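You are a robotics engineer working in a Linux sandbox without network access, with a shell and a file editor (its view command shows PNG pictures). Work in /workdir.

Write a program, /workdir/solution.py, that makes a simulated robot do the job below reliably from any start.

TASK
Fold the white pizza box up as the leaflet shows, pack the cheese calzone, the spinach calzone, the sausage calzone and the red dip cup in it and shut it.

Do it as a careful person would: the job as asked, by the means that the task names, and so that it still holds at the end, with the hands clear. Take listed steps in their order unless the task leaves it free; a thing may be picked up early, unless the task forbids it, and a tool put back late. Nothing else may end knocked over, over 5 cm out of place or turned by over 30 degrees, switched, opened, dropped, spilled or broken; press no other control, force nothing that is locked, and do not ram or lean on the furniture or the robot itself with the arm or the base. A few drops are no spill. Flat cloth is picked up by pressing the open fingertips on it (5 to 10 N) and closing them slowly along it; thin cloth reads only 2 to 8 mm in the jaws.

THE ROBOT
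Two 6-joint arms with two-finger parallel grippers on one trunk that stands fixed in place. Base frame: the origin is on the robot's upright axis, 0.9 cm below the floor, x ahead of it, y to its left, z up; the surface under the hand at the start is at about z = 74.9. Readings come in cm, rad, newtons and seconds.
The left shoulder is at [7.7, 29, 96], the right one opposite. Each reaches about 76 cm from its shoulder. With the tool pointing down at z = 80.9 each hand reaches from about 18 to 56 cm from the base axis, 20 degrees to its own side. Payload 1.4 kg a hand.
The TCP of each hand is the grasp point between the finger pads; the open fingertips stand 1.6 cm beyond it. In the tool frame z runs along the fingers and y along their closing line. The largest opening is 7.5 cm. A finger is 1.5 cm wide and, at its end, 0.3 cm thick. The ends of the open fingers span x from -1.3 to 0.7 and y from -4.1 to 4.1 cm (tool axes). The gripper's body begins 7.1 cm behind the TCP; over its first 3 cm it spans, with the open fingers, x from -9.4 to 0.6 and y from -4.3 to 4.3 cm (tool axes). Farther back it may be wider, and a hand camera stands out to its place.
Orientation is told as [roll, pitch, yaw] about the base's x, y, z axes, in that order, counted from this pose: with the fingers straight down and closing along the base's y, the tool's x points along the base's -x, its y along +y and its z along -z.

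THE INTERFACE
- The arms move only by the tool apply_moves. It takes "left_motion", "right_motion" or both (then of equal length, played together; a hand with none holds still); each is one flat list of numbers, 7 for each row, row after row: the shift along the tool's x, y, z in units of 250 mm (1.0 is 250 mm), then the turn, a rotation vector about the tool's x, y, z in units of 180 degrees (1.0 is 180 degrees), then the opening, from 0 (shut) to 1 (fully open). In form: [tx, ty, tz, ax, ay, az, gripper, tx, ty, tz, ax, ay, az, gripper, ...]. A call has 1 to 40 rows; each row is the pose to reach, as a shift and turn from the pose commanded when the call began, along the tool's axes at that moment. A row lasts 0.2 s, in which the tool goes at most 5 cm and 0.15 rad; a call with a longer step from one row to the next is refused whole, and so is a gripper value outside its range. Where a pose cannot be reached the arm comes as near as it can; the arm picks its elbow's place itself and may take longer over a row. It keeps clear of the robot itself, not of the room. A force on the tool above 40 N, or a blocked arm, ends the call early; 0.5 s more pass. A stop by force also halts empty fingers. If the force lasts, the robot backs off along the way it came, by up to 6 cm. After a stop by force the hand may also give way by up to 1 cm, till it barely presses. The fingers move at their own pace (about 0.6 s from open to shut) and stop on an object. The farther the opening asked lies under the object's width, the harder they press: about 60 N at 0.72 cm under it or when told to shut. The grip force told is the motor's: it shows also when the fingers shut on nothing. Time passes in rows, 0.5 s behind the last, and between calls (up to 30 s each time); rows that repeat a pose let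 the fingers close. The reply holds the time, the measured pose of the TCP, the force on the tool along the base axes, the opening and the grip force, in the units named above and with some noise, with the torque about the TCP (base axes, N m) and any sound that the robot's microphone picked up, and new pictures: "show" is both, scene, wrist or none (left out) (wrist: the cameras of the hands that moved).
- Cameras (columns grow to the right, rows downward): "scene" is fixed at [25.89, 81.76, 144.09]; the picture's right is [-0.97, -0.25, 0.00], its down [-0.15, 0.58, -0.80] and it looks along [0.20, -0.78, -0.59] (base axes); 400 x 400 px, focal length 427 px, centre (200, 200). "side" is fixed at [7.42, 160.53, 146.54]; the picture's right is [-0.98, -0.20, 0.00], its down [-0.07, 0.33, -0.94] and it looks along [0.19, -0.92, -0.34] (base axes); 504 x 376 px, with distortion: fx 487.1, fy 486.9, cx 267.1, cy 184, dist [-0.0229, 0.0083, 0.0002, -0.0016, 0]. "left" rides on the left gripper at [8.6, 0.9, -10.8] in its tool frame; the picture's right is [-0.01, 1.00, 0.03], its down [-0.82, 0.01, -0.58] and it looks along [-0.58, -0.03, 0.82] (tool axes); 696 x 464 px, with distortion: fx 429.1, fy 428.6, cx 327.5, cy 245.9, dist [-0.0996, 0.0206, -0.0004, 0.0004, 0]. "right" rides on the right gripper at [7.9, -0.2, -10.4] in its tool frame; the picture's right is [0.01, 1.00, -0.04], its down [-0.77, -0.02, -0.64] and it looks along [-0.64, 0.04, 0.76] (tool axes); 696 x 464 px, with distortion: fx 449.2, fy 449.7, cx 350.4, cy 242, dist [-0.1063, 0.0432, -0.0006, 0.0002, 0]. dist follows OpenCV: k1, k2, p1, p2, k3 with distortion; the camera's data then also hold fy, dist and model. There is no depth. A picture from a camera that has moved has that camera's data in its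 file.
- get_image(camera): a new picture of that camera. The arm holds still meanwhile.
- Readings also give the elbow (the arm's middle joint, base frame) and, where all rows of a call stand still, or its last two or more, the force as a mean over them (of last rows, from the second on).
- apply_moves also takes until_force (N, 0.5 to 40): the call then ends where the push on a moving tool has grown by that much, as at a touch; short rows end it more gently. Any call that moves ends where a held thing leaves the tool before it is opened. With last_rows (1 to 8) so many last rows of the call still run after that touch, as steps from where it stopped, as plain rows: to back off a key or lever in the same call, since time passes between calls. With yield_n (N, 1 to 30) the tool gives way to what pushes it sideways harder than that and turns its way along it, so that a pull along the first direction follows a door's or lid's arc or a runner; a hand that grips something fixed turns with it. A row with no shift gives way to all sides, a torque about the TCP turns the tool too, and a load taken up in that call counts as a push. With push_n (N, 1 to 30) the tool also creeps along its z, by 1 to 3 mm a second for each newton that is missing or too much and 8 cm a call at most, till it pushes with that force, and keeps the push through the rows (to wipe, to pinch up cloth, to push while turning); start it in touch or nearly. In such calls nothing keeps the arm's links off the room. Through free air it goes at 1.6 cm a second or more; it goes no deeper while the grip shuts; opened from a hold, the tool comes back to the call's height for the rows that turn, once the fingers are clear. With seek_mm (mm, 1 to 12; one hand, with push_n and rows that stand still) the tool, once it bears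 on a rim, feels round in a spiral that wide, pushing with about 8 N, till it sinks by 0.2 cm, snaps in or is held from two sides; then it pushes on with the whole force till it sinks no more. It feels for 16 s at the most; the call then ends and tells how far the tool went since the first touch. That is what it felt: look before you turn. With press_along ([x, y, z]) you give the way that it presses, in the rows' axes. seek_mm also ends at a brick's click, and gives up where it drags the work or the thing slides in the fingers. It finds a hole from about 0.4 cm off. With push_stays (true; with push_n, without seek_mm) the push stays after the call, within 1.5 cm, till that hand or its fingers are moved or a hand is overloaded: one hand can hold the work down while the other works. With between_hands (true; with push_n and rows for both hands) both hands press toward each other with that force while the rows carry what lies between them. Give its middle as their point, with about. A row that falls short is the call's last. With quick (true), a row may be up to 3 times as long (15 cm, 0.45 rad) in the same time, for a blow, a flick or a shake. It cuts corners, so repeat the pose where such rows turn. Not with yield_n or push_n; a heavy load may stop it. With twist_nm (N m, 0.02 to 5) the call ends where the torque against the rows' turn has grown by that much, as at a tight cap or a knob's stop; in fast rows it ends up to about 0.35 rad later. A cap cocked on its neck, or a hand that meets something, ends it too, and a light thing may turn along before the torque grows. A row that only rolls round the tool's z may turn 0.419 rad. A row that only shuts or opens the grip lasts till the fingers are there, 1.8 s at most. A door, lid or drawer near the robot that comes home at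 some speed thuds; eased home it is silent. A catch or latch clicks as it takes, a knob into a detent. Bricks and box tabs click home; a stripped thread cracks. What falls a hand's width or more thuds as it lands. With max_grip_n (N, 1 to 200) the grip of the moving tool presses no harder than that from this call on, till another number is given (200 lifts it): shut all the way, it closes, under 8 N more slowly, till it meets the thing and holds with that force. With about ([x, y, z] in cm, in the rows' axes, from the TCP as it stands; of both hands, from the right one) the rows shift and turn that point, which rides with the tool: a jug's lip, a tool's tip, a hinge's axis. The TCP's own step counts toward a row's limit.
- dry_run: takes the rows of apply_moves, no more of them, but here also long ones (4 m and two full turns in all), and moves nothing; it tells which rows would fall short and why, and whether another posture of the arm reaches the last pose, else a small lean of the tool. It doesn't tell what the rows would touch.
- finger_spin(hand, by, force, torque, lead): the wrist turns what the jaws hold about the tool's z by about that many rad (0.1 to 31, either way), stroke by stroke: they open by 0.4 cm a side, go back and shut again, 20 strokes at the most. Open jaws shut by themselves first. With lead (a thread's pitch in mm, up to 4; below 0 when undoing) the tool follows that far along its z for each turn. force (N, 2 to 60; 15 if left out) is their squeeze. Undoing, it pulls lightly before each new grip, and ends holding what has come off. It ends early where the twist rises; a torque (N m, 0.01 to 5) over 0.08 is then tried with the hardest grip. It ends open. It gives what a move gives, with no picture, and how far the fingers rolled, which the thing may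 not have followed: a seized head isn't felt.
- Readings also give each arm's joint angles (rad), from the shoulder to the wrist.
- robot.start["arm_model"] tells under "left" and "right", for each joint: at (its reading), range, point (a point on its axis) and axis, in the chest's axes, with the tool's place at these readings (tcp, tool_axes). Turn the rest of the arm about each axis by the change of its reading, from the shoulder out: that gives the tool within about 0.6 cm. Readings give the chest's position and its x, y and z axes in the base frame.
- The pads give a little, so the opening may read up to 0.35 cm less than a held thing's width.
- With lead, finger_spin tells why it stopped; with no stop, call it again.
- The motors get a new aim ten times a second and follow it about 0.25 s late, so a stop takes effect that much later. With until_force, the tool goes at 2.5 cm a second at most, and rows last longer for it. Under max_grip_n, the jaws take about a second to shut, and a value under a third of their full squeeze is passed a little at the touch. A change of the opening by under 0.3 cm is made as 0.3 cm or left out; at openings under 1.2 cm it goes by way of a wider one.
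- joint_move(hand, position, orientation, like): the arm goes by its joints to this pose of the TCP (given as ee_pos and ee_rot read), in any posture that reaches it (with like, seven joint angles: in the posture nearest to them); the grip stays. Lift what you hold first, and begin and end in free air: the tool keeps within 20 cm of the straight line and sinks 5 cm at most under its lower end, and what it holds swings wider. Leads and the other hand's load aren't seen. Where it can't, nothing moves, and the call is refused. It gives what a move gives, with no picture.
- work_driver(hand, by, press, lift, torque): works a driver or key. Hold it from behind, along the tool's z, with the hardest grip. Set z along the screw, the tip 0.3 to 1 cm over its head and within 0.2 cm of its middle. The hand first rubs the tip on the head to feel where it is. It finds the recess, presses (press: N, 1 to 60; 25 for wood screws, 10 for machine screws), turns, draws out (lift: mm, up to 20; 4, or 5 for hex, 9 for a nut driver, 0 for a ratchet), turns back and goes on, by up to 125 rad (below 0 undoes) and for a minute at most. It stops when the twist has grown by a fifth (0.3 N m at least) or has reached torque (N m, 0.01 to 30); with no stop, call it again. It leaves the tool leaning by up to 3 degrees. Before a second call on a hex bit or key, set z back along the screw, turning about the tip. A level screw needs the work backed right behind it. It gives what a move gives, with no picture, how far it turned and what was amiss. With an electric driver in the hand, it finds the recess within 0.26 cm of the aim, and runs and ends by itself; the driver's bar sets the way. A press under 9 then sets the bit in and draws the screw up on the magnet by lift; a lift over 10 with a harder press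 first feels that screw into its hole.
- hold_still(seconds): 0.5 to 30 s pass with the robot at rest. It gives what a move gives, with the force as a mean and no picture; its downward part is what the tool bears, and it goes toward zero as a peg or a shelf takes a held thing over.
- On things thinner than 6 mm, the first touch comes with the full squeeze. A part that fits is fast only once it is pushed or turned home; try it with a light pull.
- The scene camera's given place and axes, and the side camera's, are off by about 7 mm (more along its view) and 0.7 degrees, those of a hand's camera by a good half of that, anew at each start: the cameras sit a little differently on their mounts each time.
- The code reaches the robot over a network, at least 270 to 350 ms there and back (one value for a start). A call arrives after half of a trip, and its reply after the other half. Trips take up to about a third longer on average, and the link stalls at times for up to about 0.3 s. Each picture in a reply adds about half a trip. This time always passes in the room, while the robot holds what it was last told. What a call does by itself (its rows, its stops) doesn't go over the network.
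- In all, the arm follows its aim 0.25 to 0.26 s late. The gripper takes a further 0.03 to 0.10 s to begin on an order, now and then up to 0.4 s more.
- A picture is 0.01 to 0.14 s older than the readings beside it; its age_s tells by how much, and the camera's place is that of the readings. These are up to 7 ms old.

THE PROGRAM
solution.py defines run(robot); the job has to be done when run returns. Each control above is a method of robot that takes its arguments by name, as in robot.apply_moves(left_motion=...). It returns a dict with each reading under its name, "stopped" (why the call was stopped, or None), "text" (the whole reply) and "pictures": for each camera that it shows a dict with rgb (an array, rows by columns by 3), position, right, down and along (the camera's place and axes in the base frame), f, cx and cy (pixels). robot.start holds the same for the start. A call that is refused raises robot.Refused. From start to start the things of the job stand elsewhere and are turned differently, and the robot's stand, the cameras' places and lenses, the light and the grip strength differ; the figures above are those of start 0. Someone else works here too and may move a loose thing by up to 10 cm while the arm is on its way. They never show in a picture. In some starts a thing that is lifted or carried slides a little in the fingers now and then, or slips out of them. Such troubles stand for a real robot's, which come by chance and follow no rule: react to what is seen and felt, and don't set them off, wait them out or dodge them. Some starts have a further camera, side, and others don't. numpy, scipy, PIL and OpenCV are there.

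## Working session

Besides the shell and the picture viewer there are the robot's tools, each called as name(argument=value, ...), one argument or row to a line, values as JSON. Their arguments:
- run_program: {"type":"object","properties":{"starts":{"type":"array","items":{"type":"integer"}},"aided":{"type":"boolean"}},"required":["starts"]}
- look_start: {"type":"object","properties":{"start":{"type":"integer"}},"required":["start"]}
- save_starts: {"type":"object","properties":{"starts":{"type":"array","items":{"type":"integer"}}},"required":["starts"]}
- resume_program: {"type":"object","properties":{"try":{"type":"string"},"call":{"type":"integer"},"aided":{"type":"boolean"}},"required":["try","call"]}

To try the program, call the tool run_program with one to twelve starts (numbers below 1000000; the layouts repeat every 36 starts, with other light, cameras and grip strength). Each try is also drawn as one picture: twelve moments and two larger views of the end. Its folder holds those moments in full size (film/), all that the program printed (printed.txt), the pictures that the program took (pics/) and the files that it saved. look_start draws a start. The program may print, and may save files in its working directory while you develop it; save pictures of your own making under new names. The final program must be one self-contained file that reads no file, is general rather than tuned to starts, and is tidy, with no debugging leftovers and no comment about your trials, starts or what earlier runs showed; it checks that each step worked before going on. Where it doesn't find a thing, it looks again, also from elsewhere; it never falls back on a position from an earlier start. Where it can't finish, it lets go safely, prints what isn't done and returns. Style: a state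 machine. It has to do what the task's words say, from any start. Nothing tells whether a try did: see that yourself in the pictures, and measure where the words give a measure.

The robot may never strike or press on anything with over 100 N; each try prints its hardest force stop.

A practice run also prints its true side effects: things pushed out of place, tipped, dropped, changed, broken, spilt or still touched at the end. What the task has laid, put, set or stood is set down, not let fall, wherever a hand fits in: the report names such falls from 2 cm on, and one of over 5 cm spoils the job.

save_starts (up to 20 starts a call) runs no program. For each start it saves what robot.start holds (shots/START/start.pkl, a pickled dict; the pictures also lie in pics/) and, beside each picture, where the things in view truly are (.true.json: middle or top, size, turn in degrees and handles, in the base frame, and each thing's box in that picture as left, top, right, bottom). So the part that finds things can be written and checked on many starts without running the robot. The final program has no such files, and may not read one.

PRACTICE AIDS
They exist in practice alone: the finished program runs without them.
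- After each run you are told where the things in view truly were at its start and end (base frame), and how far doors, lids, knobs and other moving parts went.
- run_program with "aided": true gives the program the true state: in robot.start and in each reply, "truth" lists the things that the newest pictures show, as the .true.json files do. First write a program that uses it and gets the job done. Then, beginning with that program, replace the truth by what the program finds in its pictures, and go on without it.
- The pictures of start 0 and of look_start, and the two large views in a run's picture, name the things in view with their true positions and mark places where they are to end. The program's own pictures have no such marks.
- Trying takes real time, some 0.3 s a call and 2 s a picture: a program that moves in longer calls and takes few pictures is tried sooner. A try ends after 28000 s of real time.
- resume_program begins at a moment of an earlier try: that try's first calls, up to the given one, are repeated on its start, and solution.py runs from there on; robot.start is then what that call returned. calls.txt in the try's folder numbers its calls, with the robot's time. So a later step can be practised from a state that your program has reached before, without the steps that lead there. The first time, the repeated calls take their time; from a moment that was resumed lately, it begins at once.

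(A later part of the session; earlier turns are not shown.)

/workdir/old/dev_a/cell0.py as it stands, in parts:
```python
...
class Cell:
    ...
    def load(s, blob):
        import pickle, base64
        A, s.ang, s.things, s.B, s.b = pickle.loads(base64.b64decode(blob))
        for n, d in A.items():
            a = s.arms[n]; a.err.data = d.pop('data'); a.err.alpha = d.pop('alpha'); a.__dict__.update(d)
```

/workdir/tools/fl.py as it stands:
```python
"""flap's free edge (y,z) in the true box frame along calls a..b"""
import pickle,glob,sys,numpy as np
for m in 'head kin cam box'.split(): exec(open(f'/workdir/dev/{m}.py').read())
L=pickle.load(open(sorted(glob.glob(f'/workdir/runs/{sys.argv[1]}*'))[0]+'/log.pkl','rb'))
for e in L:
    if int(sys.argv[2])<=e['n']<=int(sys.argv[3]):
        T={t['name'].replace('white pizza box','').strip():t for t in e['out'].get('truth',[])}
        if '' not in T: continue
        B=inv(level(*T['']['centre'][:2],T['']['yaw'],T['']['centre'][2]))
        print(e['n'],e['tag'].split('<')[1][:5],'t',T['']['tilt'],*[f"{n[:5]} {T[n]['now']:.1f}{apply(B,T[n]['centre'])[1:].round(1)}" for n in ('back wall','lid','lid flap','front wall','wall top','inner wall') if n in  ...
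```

```bash
cd /workdir && python3 - <<'E'
import cv2,numpy as np,pickle
L=pickle.load(open('runs/098_start438/log.pkl','rb'))
ims=[]
for e in L:
    if 574<=e['n']<=620:
        for c,p in e['out']['pictures'].items():
            print(e['n'],c,e['tag'],end='; ')
            if e['n'] in (575,577,611,617,619,596):
                im=cv2.imdecode(p['png'],1)
                if c=='scene': im=im[110:290,90:360]
                ims.append(cv2.putText(cv2.resize(im,(696,464)),str(e['n']),(5,20),0,.7,(0,0,255),2))
ims+= [0*ims[0]]*(len(ims)%2)
cv2.imwrite('tmp/a.png',np.vstack([np.hstack(ims[k:k+2]) for k in range(0,len(ims),2)]))
E
python3 tools/fl.py 098_start438 606 615; python3 tools/lg.py 098_start438 606 614 'side+' 'side-' red sausage | cut -c1-200
```

```text
574 left go<view<put<bring<carry<pack; 575 left go<view<overview<ready; 577 right go<view<overview<ready; 579 left go<approach<hold<shut; 583 right go<approach<work<shut; 593 right go<view<review<shut; 594 right go<view<review<shut; 596 left go<approach<hold<hold<shut; 600 right go<approach<work<shut; 611 scene work<shut; 617 left go<view<overview<review<shut; 619 right go<view<overview<review<shut; 606 get_u t 0 lid -3.7[26.1  0.7] lid f 67.5[37.  3.] front 89.5[-10.7   2.6] wall  80.6[-10.3   5.3] inner 98.5[-10.    2.8]
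607 follo t 0 lid 79.0[11.4 12.3] lid f 62.5[ 5.4 21.9] front 89.5[-10.6   2.6] wall  80.6[-10.3   5.3] inner 98.5[-9.9  2.8] 90 94
608 rise t 0 lid 79.0[11.4 12.3] lid f 62.5[ 5.4 21.9] front 89.5[-10.6   2.6] wall  80.6[-10.3   5.3] inner 98.5[-9.9  2.8] 90 94
609 work t 0 lid 79.1[11.4 12.3] lid f 62.5[ 5.4 21.9] front 89.5[-10.6   2.6] wall  80.6[-10.3   5.3] inner 98.5[-9.9  2.8] 90 94
610 work t 0 lid 78.9[11.2 12.3] lid f 62.5[ 5.2 21.9] front 89.6[-10.7   2.6] wall  80.6[-10.3   5.3] inner 98.5[-10.    2.8] 90 94
611 shut t 0 lid 78.9[11.2 12.3] lid f 62.5[ 5.2 21.9] front 89.6[-10.7   2.6] wall  80.6[-10.3   5.3] inner 98.5[-10.    2.8] 90 94
612 follo t 0 back  38.2[12.7  1.6] lid 77.4[10.4 12.4] lid f 62.5[ 3.8 21.6] front 90.5[-10.7   2.6] wall  80.6[-10.3   5.3] inner 98.5[-10.    2.8] 90 94
613 follo t 0 lid 39.7[21.7  9.6] lid f 62.4[26.6 19.8] front 89.6[-10.6   2.6] wall  80.5[-10.3   5.3] inner 98.6[-9.9  2.8] 92 95
614 give_ t 0 lid 35.0[22.6  8.7] lid f 62.4[28.6 18.3] front 89.6[-10.7   2.6] wall  80.5[-10.4   5.3] inner 98.6[-10.    2.8] 95
615 rise t 0 lid 34.7[22.7  8.6] lid f 62.4[28.8 18.2] front 89.5[-10.7   2.6] wall  80.5[-10.3   5.3] inner 98.6[-9.9  2.8] 95
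606 r line<get_under -0.7,36.7,0.7 F -0,1,0 w0.0 g43 box 0.0,0.0 -0  89 89 5.5,7.1,1.4/74/0 5.1,-2.2,1.1/-96/0 
607 r line<follow -0.6,8.9,16.6 F 4,4,-0 w0.0 g44 box -0.1,-1.1 4  89 89 5.4,7.3,1.4/79/0 5.0,-2.1,1.1/-91/0 
608 l line<rise 0.3,-2.6,8.7 F -2,1,-1 w0.0 g30 box -0.1,-1.1 4  89 89 5.4,7.3,1.4/79/0 5.0,-2.1,1.1/-91/0 
609 l go<work -0.8,-14.9,7.2 F 0,-0,2 w0.0 g30 box -0.1,-1.1 4  89 89 5.4,7.3,1.4/79/0 5.0,-2.1,1.1/-91/0 
610 l line<work -0.8,-11.8,3.9 F -4,-6,-2 w0.0 g30 box -0.2,-0.7 4  89 89 5.5,7.1,1.4/78/0 5.0,-2.2,1.1/-92/0 
612 r line<follow -6.2,6.7,14.0 F 2,15,12 w0.0 g43 box -2.6,-2.1 13  89 89 6.1,4.8,1.4/92/0 5.2,-2.5,1.1/-84/0 
613 r line<follow -0.1,25.9,14.3 F 1,-0,3 w0.0 g43 box 0.3,-0.8 -2  89 89 6.6,4.3,1.4/79/0 5.4,-2.9,1.1/-102/0 
614 r line<give_way -0.6,30.7,22.8 F 0,-0,-3 w0.0 g43 box 0.3,-0.7 -2  89 89 6.6,4.3,1.4/79/0 5.4,-3.0,1.1/-102/0 
```

View /workdir/tmp/a.png

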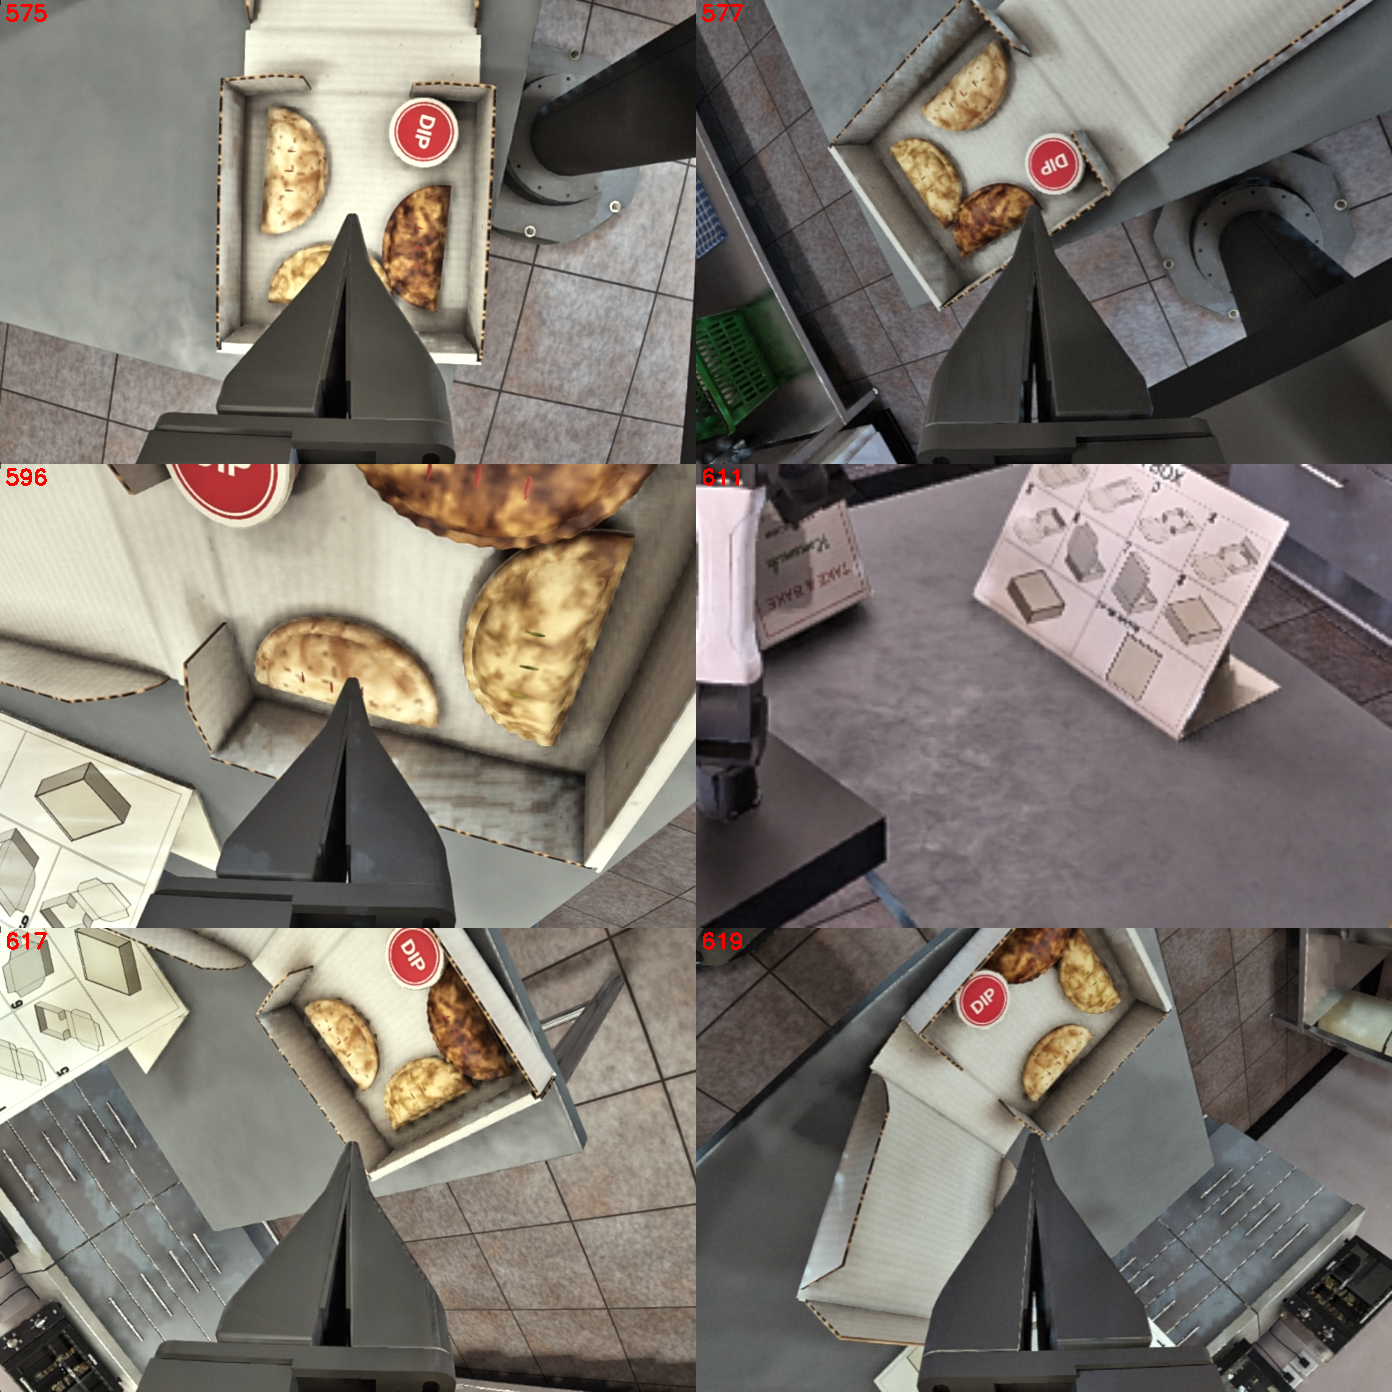

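```bash
cd /workdir && ls && wc -l dev/*.py && cat dev/lid.py
```

```text
__pycache__
blob
cases
dev
ln
lp
mk
mockall
old
pics
runs
shots
solution.py
start0
tmp
tools
    276 dev/arm.py
      1 dev/blob.py
    111 dev/box.py
     62 dev/cam.py
    184 dev/cell.py
    164 dev/dev.py
    384 dev/folds.py
     18 dev/head.py
    289 dev/job.py
    176 dev/kin.py
    199 dev/lid.py
    263 dev/pack.py
    332 dev/plan.py
    332 dev/see.py
     89 dev/solid.py
    159 dev/things.py
     51 dev/x1.py
      3 dev/x10.py
     22 dev/x2.py
      3 dev/x3.py
      9 dev/x4.py
     33 dev/x5.py
     11 dev/x6.py
      9 dev/x7.py
      2 dev/x8.py
      5 dev/x9.py
   3187 total
def lid_shut(cell, error=0.0):
    """A lid that has been pressed home more than once is given the benefit of the measure's error."""
    return cell.ang["back"] + cell.ang["lid"] + error > 179 - 2 * np.clip(len(cell.tried["ShutLid", "lid"]), 1, 3)


class LidStep(Step):
    """Work on the lid, while the other hand holds the base down between the food."""

    STATION = (40, 7, 178)

    def __init__(self, cell):
        super().__init__(cell, "lid")
        self.C = crease("back")
        spots = np.array([[(x, y, CARD / 2, 0)] for x in np.arange(-6, 6.1, 0.5) for y in np.arange(-3, 1.1, 0.5)])
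        self.spot = apply(inv(crease("front")), spots[gap_between(spots, food_spheres(cell, cell.food)).argmax(), 0, :3])
        self.helps = Ways(itertools.product(range(-30, 31, 10), (1, -1)), lambda fore, flip: 0.005 * abs(fore),
                          self.helping, 0, family("back"), 0.2)

    def helping(self, fore, flip):
        return [crease("front") @ leaning(fore, flip, -18, self.spot + z * Z)[0] for z in (0, 7)]

    def hold(self, choice):
        self.approach(choice.arm, choice.poses[-1], 0)
        T = self.cell.B @ choice.poses[-2]
        choice.arm.line(above(T, 3.5))
        choice.arm.settle(0.3)
        press(choice.arm, T, 14)


class LiftLid(LidStep):
    """Lifts the lid and the back wall by a wing, so that they stay high enough for a finger to get under them."""

    def __init__(self, cell):
        super().__init__(cell)
        self.ways = Ways(itertools.product((1, -1), (29, 26), (1, -1), (-20, 0), (0, 10, 20, 35)),
                         lambda wing, y, flip, first, last: 0.02 * (29 - y) + 0.004 * (first + 20) + 0.01 * (35 - last),
                         lambda *key: [above(self.pose(key, 0), 5)] + [self.pose(key, t) for t in (0, 0.5, 1)], 3.5, PANELS)

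    def pose(self, key, share):
        name = "wing+" if key[0] > 0 else "wing-"
        place = apply(unfold({"back": share * (50 + key[4] / 2), name: 92})[name], (12.1 * key[0], key[1], 0))
        lean = np.interp(share, (0, 1), key[3:])
        return aim(place, (0, np.tan(lean * DEG), -1), (0, key[2], 0), np.array([0, 0, 0.8]))

    def work(self, arm, key, plan):
        cell = self.cell
        self.approach(arm, plan.work.poses[0], 3.5)
        arm.line(cell.B @ self.pose(key, 0), step=1)
        arm.settle(0.3)
        arm.jaws(0, 6, max_grip_n=8)
        if arm.width < 0.08:
            raise Fault("the wing is not between the fingers")
        for a, b in ((0, 1), (1, 0.5)):
            arm.line([cell.B @ self.pose(key, t) for t in np.linspace(a, b, 10)[1:]], step=2.5, loose=True)
        arm.jaws(3.5, max_grip_n=200)
        arm.rise(0, -6 * arm.pose()[:3, 2])
        cell.ang["back"], cell.lid_lifted = 6, True


class ShutLid(LidStep):
    """Swings the lid over with shut fingers, tucks its flap in with the other hand and presses it home.

    The hand's path is told by the lid's slope, the sum of the two creases' angles.
    """

    def __init__(self, cell):
        self.raised, self.bend = cell.ang["back"] > 30, min(cell.ang["lid"], 50)
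        self.start = start = max(self.bend + 30, 60) if self.raised else 3
        self.lead = 7 if self.raised else 5
        super().__init__(cell)

        def poses(*key):
            return ([above(self.pose(key, start, self.lead), z) for z in (7, 0)]
                    + [self.pose(key, a) for a in (60, 100, 140, 183) if a > start])

        self.ways = Ways(itertools.product(range(-30, 31, 10), (1, -1), (-4, 0, 4), (13, 11.5, 10)),
                         lambda fore, flip, u, reach: 0.004 * abs(fore) + 0.02 * abs(u) + 0.03 * (13 - reach),
                         poses, 0, PANELS)

    def helping(self, fore, flip):
        return ([self.tucking((fore, flip), *place) for place in ((3, 5.5), (-4, 7), (-0.5, 4))]
                + super().helping(fore, flip) * int(not self.raised))

    def tucking(self, key, depth, height):
        return crease("front") @ leaning(*key, -40, (-depth, 0, height))[0]

    def pose(self, key, angle, out=0.0):
        lean = np.interp(angle, (100, 180), (40, 15))
        if self.raised:
            # A lid that has been bent before would come down ahead of the back wall, so it is first pushed at its crease.
            back, reach = min(angle - self.bend, 94), np.interp(angle, (self.bend + 94, 150, 163), (1.5, 5, key[3]))
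        else:
            # The fingers rub down the upright lid as they push it, which keeps the box from tipping.
            back, reach = min(0.8 * angle, 90), np.interp(angle, (70, 100, 150), (15.8, key[3] + 3, key[3]))
        P = bent(back) @ shift(5.3, 0, 0) @ bent(angle - back)
        p = apply(P, (reach, 0, -0.3))
        if angle < 95 - lean:
            edge, along = apply(P, (20.3, 0, -0.3)), bent(95 - lean)[:3, 0]
            p = edge - along * min(20.3 - reach, edge[2] / along[2] - np.clip(edge[2] - 1.5, 0, 1))
        return self.C @ leaning(key[0], key[1], -lean, p + (out, key[2], 0))[0]

    def follow(self, arm, key, start, end, step=2.5, force=0.0):
        angles = np.linspace(start, end, int(abs(end - start) / 5) + 2)[1:]
        arm.accept()
        arm.line([self.cell.B @ self.pose(key, a) for a in angles], step, push=-force * Z)

    def hold(self, choice):
        if not self.raised:
            super().hold(choice)

    def work(self, arm, key, plan):
        cell, helper, grip = self.cell, arm.other, plan.help.key
        self.approach(arm, plan.work.poses[0], 0)
        self.get_under(arm, key)
        cell.lid_lifted = False
        if not self.raised:
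            self.follow(arm, key, self.start, 105)
            helper.rise(0, -9 * helper.pose()[:3, 2])
            cell.ang.update(back=80, lid=25)
        helper.go(cell.B @ plan.help.poses[1], 0)
        helper.line([cell.B @ self.tucking(grip, depth, 4) for depth in (-3.5, -0.5)], step=1)
        self.follow(arm, key, self.start if self.raised else 105, 150, 1.5)
        if arm.force @ (self.H @ bent(150))[:3, 2] < -8.5 and not self.raised:
            return self.give_way(arm, key, 22)
        self.feel_wall(helper, grip)
        cell.ang.update(back=90, lid=74)
        if not self.tuck(arm, key, grip):
            return self.give_way(arm, key, 44)
        for angle in (177, 180, 183):
            self.follow(arm, key, angle - 3, angle, 0.4, 4)
        # The creases set while the lid is held down.
        arm.bear(-11 * Z, rows=30)
        self.follow(arm, key, 180, 163)
        arm.rise(8)
        cell.box.loosen(1, 2)

    def review(self, arm):
        self.cell.inspect(overview(self.cell, (0, 1, 5), 42, 0.7 * X), self.changes)

    def give_way(self, arm, key, rest):
        """Lets the lid spring open again, as a wing or the flap has landed on a wall."""
        end = max(self.start, 50)
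        self.follow(arm, key, 135, end)
        arm.line([self.cell.B @ above(self.pose(key, end, self.lead), z) for z in (0, 7)])
        self.cell.ang.update(back=48, lid=rest)

    def get_under(self, arm, key):
        """Brings the fingertips under the lid, along the table if that is low."""
        cell, out = self.cell, self.H[:3, 0]
        T = cell.B @ self.pose(key, self.start, self.lead)
        tip = apply(T, corner(T[:3, :3]))
        on_table = tip[2] < cell.table + 0.6 and cell.inland(tip) > 1
        arm.line(above(T, 2 * on_table))
        arm.settle(0.3)
        if on_table:
            touch_down(arm, above(T, cell.table - tip[2]), TIP)
            arm.nudge(0.3 * Z)
        arm.line(shift(*-self.lead * out) @ arm.target(), 0.5)

    def feel_wall(self, helper, grip):
        """Finds out, by nudging the front wall, how far the box has slid under the push on its lid."""
        cell = self.cell
        helper.line(cell.B @ self.tucking(grip, 0.8, 4), step=0.3)
        slid = apply(inv(cell.B) @ helper.pose(), TIP) - apply(self.tucking(grip, -0.2, 4), TIP)
        cell.shift_box(cell.B @ shift(0, slid[1], 0))

    def felt_slope(self, arm):
        """The lid's slope as the fingers that rest on it tell it."""
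        T = arm.pose()
        _, y, z = apply(inv(self.cell.B) @ T, corner(T[:3, :3]))
        return 180 - np.arctan2(z - 5.6, 10.66 - y) / DEG

    def tuck(self, arm, key, grip):
        """The other hand pushes the flap in over the front wall and goes down with it; tells whether it went in.

        The flap is pushed at its very edge, as a push nearer to its crease would slide the box.
        """
        helper, B, before, stalls = arm.other, self.cell.B, 0, 0
        higher = (0.6, 0, -0.6)[len(self.tried) % 3]
        helper.line([B @ self.tucking(grip, *place) for place in ((-3, 4.5), (-4, 7 + higher))])
        helper.settle(0.3)
        self.follow(arm, key, 150, 161.5, 1.2)
        arm.settle(0.3, 2)
        for _ in range(12):
            slope = self.felt_slope(arm)
            if slope > 171.5:
                break
            # If the flap's edge rests on the wall or on the fingertips, these go lower and farther in, and at last back.
            stalls += slope < before + 1
            depth = np.interp(stalls, (0, 3, 6), (2.1, 3.2, 1.4))
            height = max(np.interp(slope, (161.5, 169), (6.4, 5)) + higher - 0.5 * stalls, 4.8)
            helper.line(B @ self.tucking(grip, depth, height), step=0.5, push=4 * B[:3, 1])
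            self.follow(arm, key, slope, slope + 3, 0.4, min(4 + 0.5 * stalls, 6.5))
            before = slope
        tucked = self.felt_slope(arm) > 170
        if not tucked:
            self.follow(arm, key, 163, 152, 1)
        helper.line([B @ self.tucking(grip, depth, 6.6) for depth in (0, -4)])
        return tucked
```

```bash
cd /workdir && cat dev/job.py
```

```text
def look_round(cell, aside=0.0):
    """Pictures of all of the table that the hands can reach."""
    shots = []
    for arm in cell.arms.values():
        for x, y, distance in ((32, 12, 45), (66, 4, 55), (58, 42, 48), (36, 52, 45)):
            shots += view(cell, arm, np.array([x + aside / 2, (y + aside) * SIDE[arm.name], cell.table]), distance, 7.5)
        cell.park(arm)
    return shots + [cell.snap("scene")]


def calibrate(cell, arm, shots):
    """Learns the errors of an arm, its camera and its fingers from views of the blank with the hand turned all ways."""
    shots = [s for s in shots if s.camera == arm.name]
    cell.park(arm.other)
    for k, (height, turns) in enumerate(((15, (0, 180)), (11, (90, 270)), (12, (45, 135, 225, 315)),
                                         (5, (0, 180)), (5, (90, 270)))):
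        choice = Ways(itertools.product((0, 15), turns, (-8, 12, 20) if k < 3 else (0, 5)),
                      lambda tilt, turn, y: 0.01 * tilt + 0.01 * abs(y - 3),
                      lambda tilt, turn, y: [placed(rot(Y * -tilt * DEG) @ rz(turn * DEG) @ DOWN, np.array([0, y, height]))],
                      7.5).best(cell, arm)
        if choice:
            arm.go(cell.B @ choice.poses[0], 7.5, show="wrist")
            shots += cell.fresh
            cell.confirm_box()
        offset = tool_offset(shots) if k >= 2 else None
        if offset is not None:
            arm.offset = offset
            return


def release(cell, arm):
    """Sets down or lets go what the hand holds and lifts it clear; each move is made as far as it will go."""
    with contextlib.suppress(Fault):
        if len(arm.burden) and arm.width > 3:
            arm.nudge(-Z * (lowest(moved(arm.pose(), arm.burden)) - cell.table - CARD), 0.8, loose=True)
        arm.bear((0, 0, 0), rows=2)
    arm.burden = arm.burden[:0]
    with contextlib.suppress(Fault):
        arm.jaws(min(7.5, arm.width + 1.5 * (arm.width > 0.08)), max_grip_n=200, loose=True)
    away = unit((arm.pose() - arm.other.pose())[:3, 3] * (1, 1, 0))
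    for aside in (0 * away, 3 * away, 3 * X, 3 * Y * SIDE[arm.name]):
        height = lowest(arm.spheres()) - cell.table
        if height < 8:
            with contextlib.suppress(Fault):
                arm.rise(10 - height, aside)


def release_both(cell):
    """Frees the hands, the upper one first, as the lower one may be holding the blank in place."""
    arms = sorted(cell.arms.values(), key=lambda arm: -arm.pose()[2, 3])
    for arm in arms:
        release(cell, arm)
    for arm in arms:
        with contextlib.suppress(cell.robot.Refused):
            arm.resync()


def easiest(steps):
    """The step that is done best where the box lies, and its plan."""
    return max(((step, step.plan(step.cell.B)) for step in steps), key=lambda pair: pair[1].score, default=(None, NO_PLAN))


class State(enum.Enum):
    SURVEY = "find the box"
    SIDES = "fold the sides up"
    EARS = "fold the ears in"
    FRONT = "roll the front wall over the ears"
    FLAPS = "fold the lid's wings and flap"
    PACK = "pack the food"
    READY = "look the packed box over"
    SHUT = "shut the lid"
    CHECK = "check the shut box"
    FIND_FOOD = "look for the food"
    RECOVER = "let go and look again"
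    GIVE_UP = "give up"
    DONE = "done"


class Job:
    """The state machine. A visit to a state does one piece of what the measured box still lacks."""

    STAGES = list(State)[:9]
    VISITS = {State.SURVEY: 4, State.SIDES: 28, State.EARS: 28, State.FRONT: 36, State.FLAPS: 32, State.PACK: 28,
              State.READY: 20, State.SHUT: 16, State.CHECK: 5, State.FIND_FOOD: 12, State.RECOVER: 40, State.GIVE_UP: 1}
    # How far each panel is bent so that it springs back to about upright, and the least angle that will do.
    # The flap is left leaning outward: it holds the lid shut by pressing on the front wall.
    BENDS = {"side": (148, 76), "front ear": (148, 70), "back ear": (165, 84), "wing": (160, 84), "flap": (112, 61)}

    def __init__(self, robot):
        self.cell = Cell(robot)
        self.first = self.cell.fresh
        self.state = self.stage = State.SURVEY
        self.visits = collections.Counter()
        self.step, self.moves, self.trouble = None, [], "it did not work in several tries"

    def run(self):
        while self.state is not State.DONE:
            self.state = self.visit(self.state)

    def visit(self, state):
        self.visits[state] += 1
        if state in self.STAGES:
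            self.stage, self.step = state, None
        if self.visits[state] > self.VISITS[state]:
            return State.GIVE_UP
        try:
            return getattr(self, state.name.lower())()
        except (Fault, self.cell.robot.Refused) as fault:
            self.trouble = str(fault)
            return State.RECOVER

    def survey(self):
        cell = self.cell
        shots = look_round(cell, 4 * (self.visits[State.SURVEY] - 1))
        middle = sorted(shots[:-1], key=lambda s: abs(s.on_level(s.size / 2, cell.table)[0, 1]))[:4]
        cell.find_box(shots[-1:] + middle + self.first, 26, 180)
        blank = [(T, low - 0.8, high + 0.8) for T, low, high in box_blocks(cell.B, cell.ang).values()]
        shots, self.first = self.first + shots, []
        for arm in (None, *cell.arms.values()):
            if arm:
                calibrate(cell, arm, shots)
            for shot in shots:
                cell.box.place(shot)
            *cell.edges, foot = find_edges([Map(shot, cell.table, blank) for shot in shots], cell.B[:2, 3])
            cell.leaflet = (above(foot, cell.table), (0, -22, 0), (20, 22, 27))
        cell.watch(shots)
        return State.SIDES

    def find_food(self):
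        self.cell.watch(look_round(self.cell, (0, 7, -7)[self.visits[State.FIND_FOOD] % 3]))
        return self.stage

    def lacking(self, *kinds):
        """The next step for each panel of these kinds that does not stand yet."""
        cell, steps = self.cell, []
        for name in PANELS:
            kind = name.rstrip("+-")
            if kind not in kinds:
                continue
            bend = Ear if "ear" in kind else Sweep
            (top, least), tries = self.BENDS[kind], min(len(cell.tried[bend.__name__, name]), 3)
            if cell.ang[name] < 8 and bend is Sweep:
                steps.append(Pinch(cell, name))
            elif cell.ang[name] < least - 3 * max(tries - 1, 0):
                steps.append(bend(cell, name, min(top + 4 * tries, 172)))
        return steps

    def advance(self, steps):
        """Does the easiest of the steps, or the next thing that brings the box to a place where it can be done."""
        cell = self.cell
        if cell.food_missing():
            return State.FIND_FOOD
        step, plan = easiest(steps)
        station, blockers = best_station(cell, step, plan, self.moves)
        strays = list(filter(cell.on_lid if self.stage in (State.READY, State.SHUT) else cell.on_blank, cell.food))
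        if strays + blockers:
            return self.clear((strays + blockers)[0], station)
        if station is not cell.B:
            step, plan = easiest([Move(cell, wall, station) for wall in handles(cell)])
            if not plan.work:
                step, plan = easiest([Drag(cell, station)])
            if not plan.work:
                raise Fault("the box cannot be moved")
        self.step, self.moves = step, self.moves + [step] if isinstance(step, (Move, Drag)) else []
        step.perform(plan)
        return self.stage

    def clear(self, food, station):
        """Takes a piece of food out of the way; if there is no place for it, the work goes round it."""
        cell = self.cell
        carries = [Carry(cell, food, targets) for targets in (aside_targets(cell, food, station), relay_targets(cell, 0.8))]
        food.toll += 0.05
        if carries[0].ease < 0.2 and Rake(cell, food).choice or any(carry.choice for carry in carries):
            return self.carry(carries)
        food.toll += 1
        return self.stage

    def carry(self, carries):
        self.step = max(carries, key=lambda carry: carry.score)
        if self.step.ease < 0.2 and not self.cell.in_box(self.step.food):
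            rake = Rake(self.cell, self.step.food)
            if rake.choice and not (self.step.choice and len(rake.tried) > 5):
                self.step = rake
        if not self.step.choice:
            raise Fault(f"a {self.step.food.kind} is out of reach")
        self.step.perform()
        return self.stage

    def sides(self):
        steps = self.lacking("side")
        return self.advance(steps) if steps else State.EARS

    def set_right(self, names):
        """The steps that set these panels to their proper angles, unless that has just been done."""
        return [Move(self.cell, name, self.cell.B) for name in names if all(move.name != name for move in self.moves)]

    def overbent(self, *kinds):
        return self.set_right(name for kind in kinds for name in PANELS
                              if name.startswith(kind) and self.cell.ang[name] > Move.ANGLES[kind][1])

    def ears(self):
        # The inner wall's edge is lifted first: afterwards the ears would be in the hand's way.
        if apply(unfold(self.cell.ang)["inner"], (0, -21.9, 0))[2] < 0.75:
            return self.advance([Pinch(self.cell, "inner")])
        steps = self.lacking("front ear", "back ear")
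        # The ears of a side that leans inward would jam on the base.
        return self.advance(self.overbent("side") or steps) if steps else State.FRONT

    def front(self):
        cell = self.cell
        if cell.box.latched:
            return State.FLAPS if cell.clicks >= 2 or len(cell.tried["Latch", "front"]) > 1 else self.advance([Latch(cell)])
        # The ears of a side that has sagged stand too high for the inner wall to get over them.
        return self.advance(self.set_right(name for name in handles(cell) if cell.ang[name] < 78) or [Roll(cell)])

    def lid_folds(self):
        return self.lacking("wing") or self.lacking("flap") or self.overbent("wing", "flap")

    def flaps(self):
        steps = self.lid_folds()
        return self.advance(steps) if steps else State.PACK

    def pack(self):
        cell = self.cell
        if cell.food_missing():
            return State.FIND_FOOD
        loose = [food for food in cell.food if not packed(cell, food)]
        if not loose:
            return State.READY
        carries = [Carry(cell, food, slot_targets(cell, food), True) for food in loose]
        # What lies astray in the box is laid right first; it stays as it is if the fingers do not fit in beside it.
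        stray = next((carry for carry in carries if cell.in_box(carry.food)), None)
        if stray and not stray.choice:
            stray.food.stuck = True
            return State.PACK
        if not stray and max(carry.score for carry in carries) < 0.3:
            carries += [Carry(cell, food, relay_targets(cell, 0.3)) for food in loose]
        return self.carry([stray] if stray else carries)

    def ready(self):
        """A finger may have bent a panel while packing; an ear that stands outward would keep the back wall down."""
        cell, ears, visits = self.cell, ("back ear+", "back ear-"), self.visits[State.READY]
        shots = overview(cell, (0, 9, 2), 38)
        cell.box.loosen(0.4, 1)
        cell.inspect(shots, ears)
        cell.watch(shots)
        if cell.food_missing() or not all(packed(cell, food) for food in cell.food):
            return State.PACK
        steps = [Ear(cell, name, min(88 + 12 * visits, 165)) for name in ears if cell.ang[name] < 79] or self.lid_folds()
        return self.advance(steps) if steps and visits < 14 else State.SHUT

    def shut(self):
        cell = self.cell
        if lid_shut(cell):
            return State.CHECK
        return self.advance([ShutLid(cell) if cell.lid_lifted or cell.ang["back"] > 14 else LiftLid(cell)])

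    def check(self):
        cell = self.cell
        cell.box.loosen(0.4, 1)
        cell.inspect(overview(cell, (0, -1, 5), 42, Y), ["lid"])
        cell.park(*cell.arms.values())
        return State.DONE if lid_shut(cell, 3) else State.SHUT

    def recover(self):
        cell = self.cell
        release_both(cell)
        if self.stage is not State.SURVEY:
            shots = overview(cell, (0, 5, 0), 44)
            cell.park(*cell.arms.values())
            scene = cell.snap("scene")
            cell.find_box([scene] + shots, 15, 45)
            cell.inspect(shots, self.step.changes if self.step else [])
            cell.watch([scene] + shots)
        return self.stage

    def give_up(self):
        try:
            release_both(self.cell)
            self.cell.park(*self.cell.arms.values())
        except (Fault, self.cell.robot.Refused) as fault:
            print(f"The hands could not be drawn clear: {fault}")
        left = ", ".join(stage.value for stage in self.STAGES[self.STAGES.index(self.stage):])
        print(f"Not done: {left}. Last trouble: {self.trouble}.")
        return State.DONE


def run(robot):
    Job(robot).run()
```

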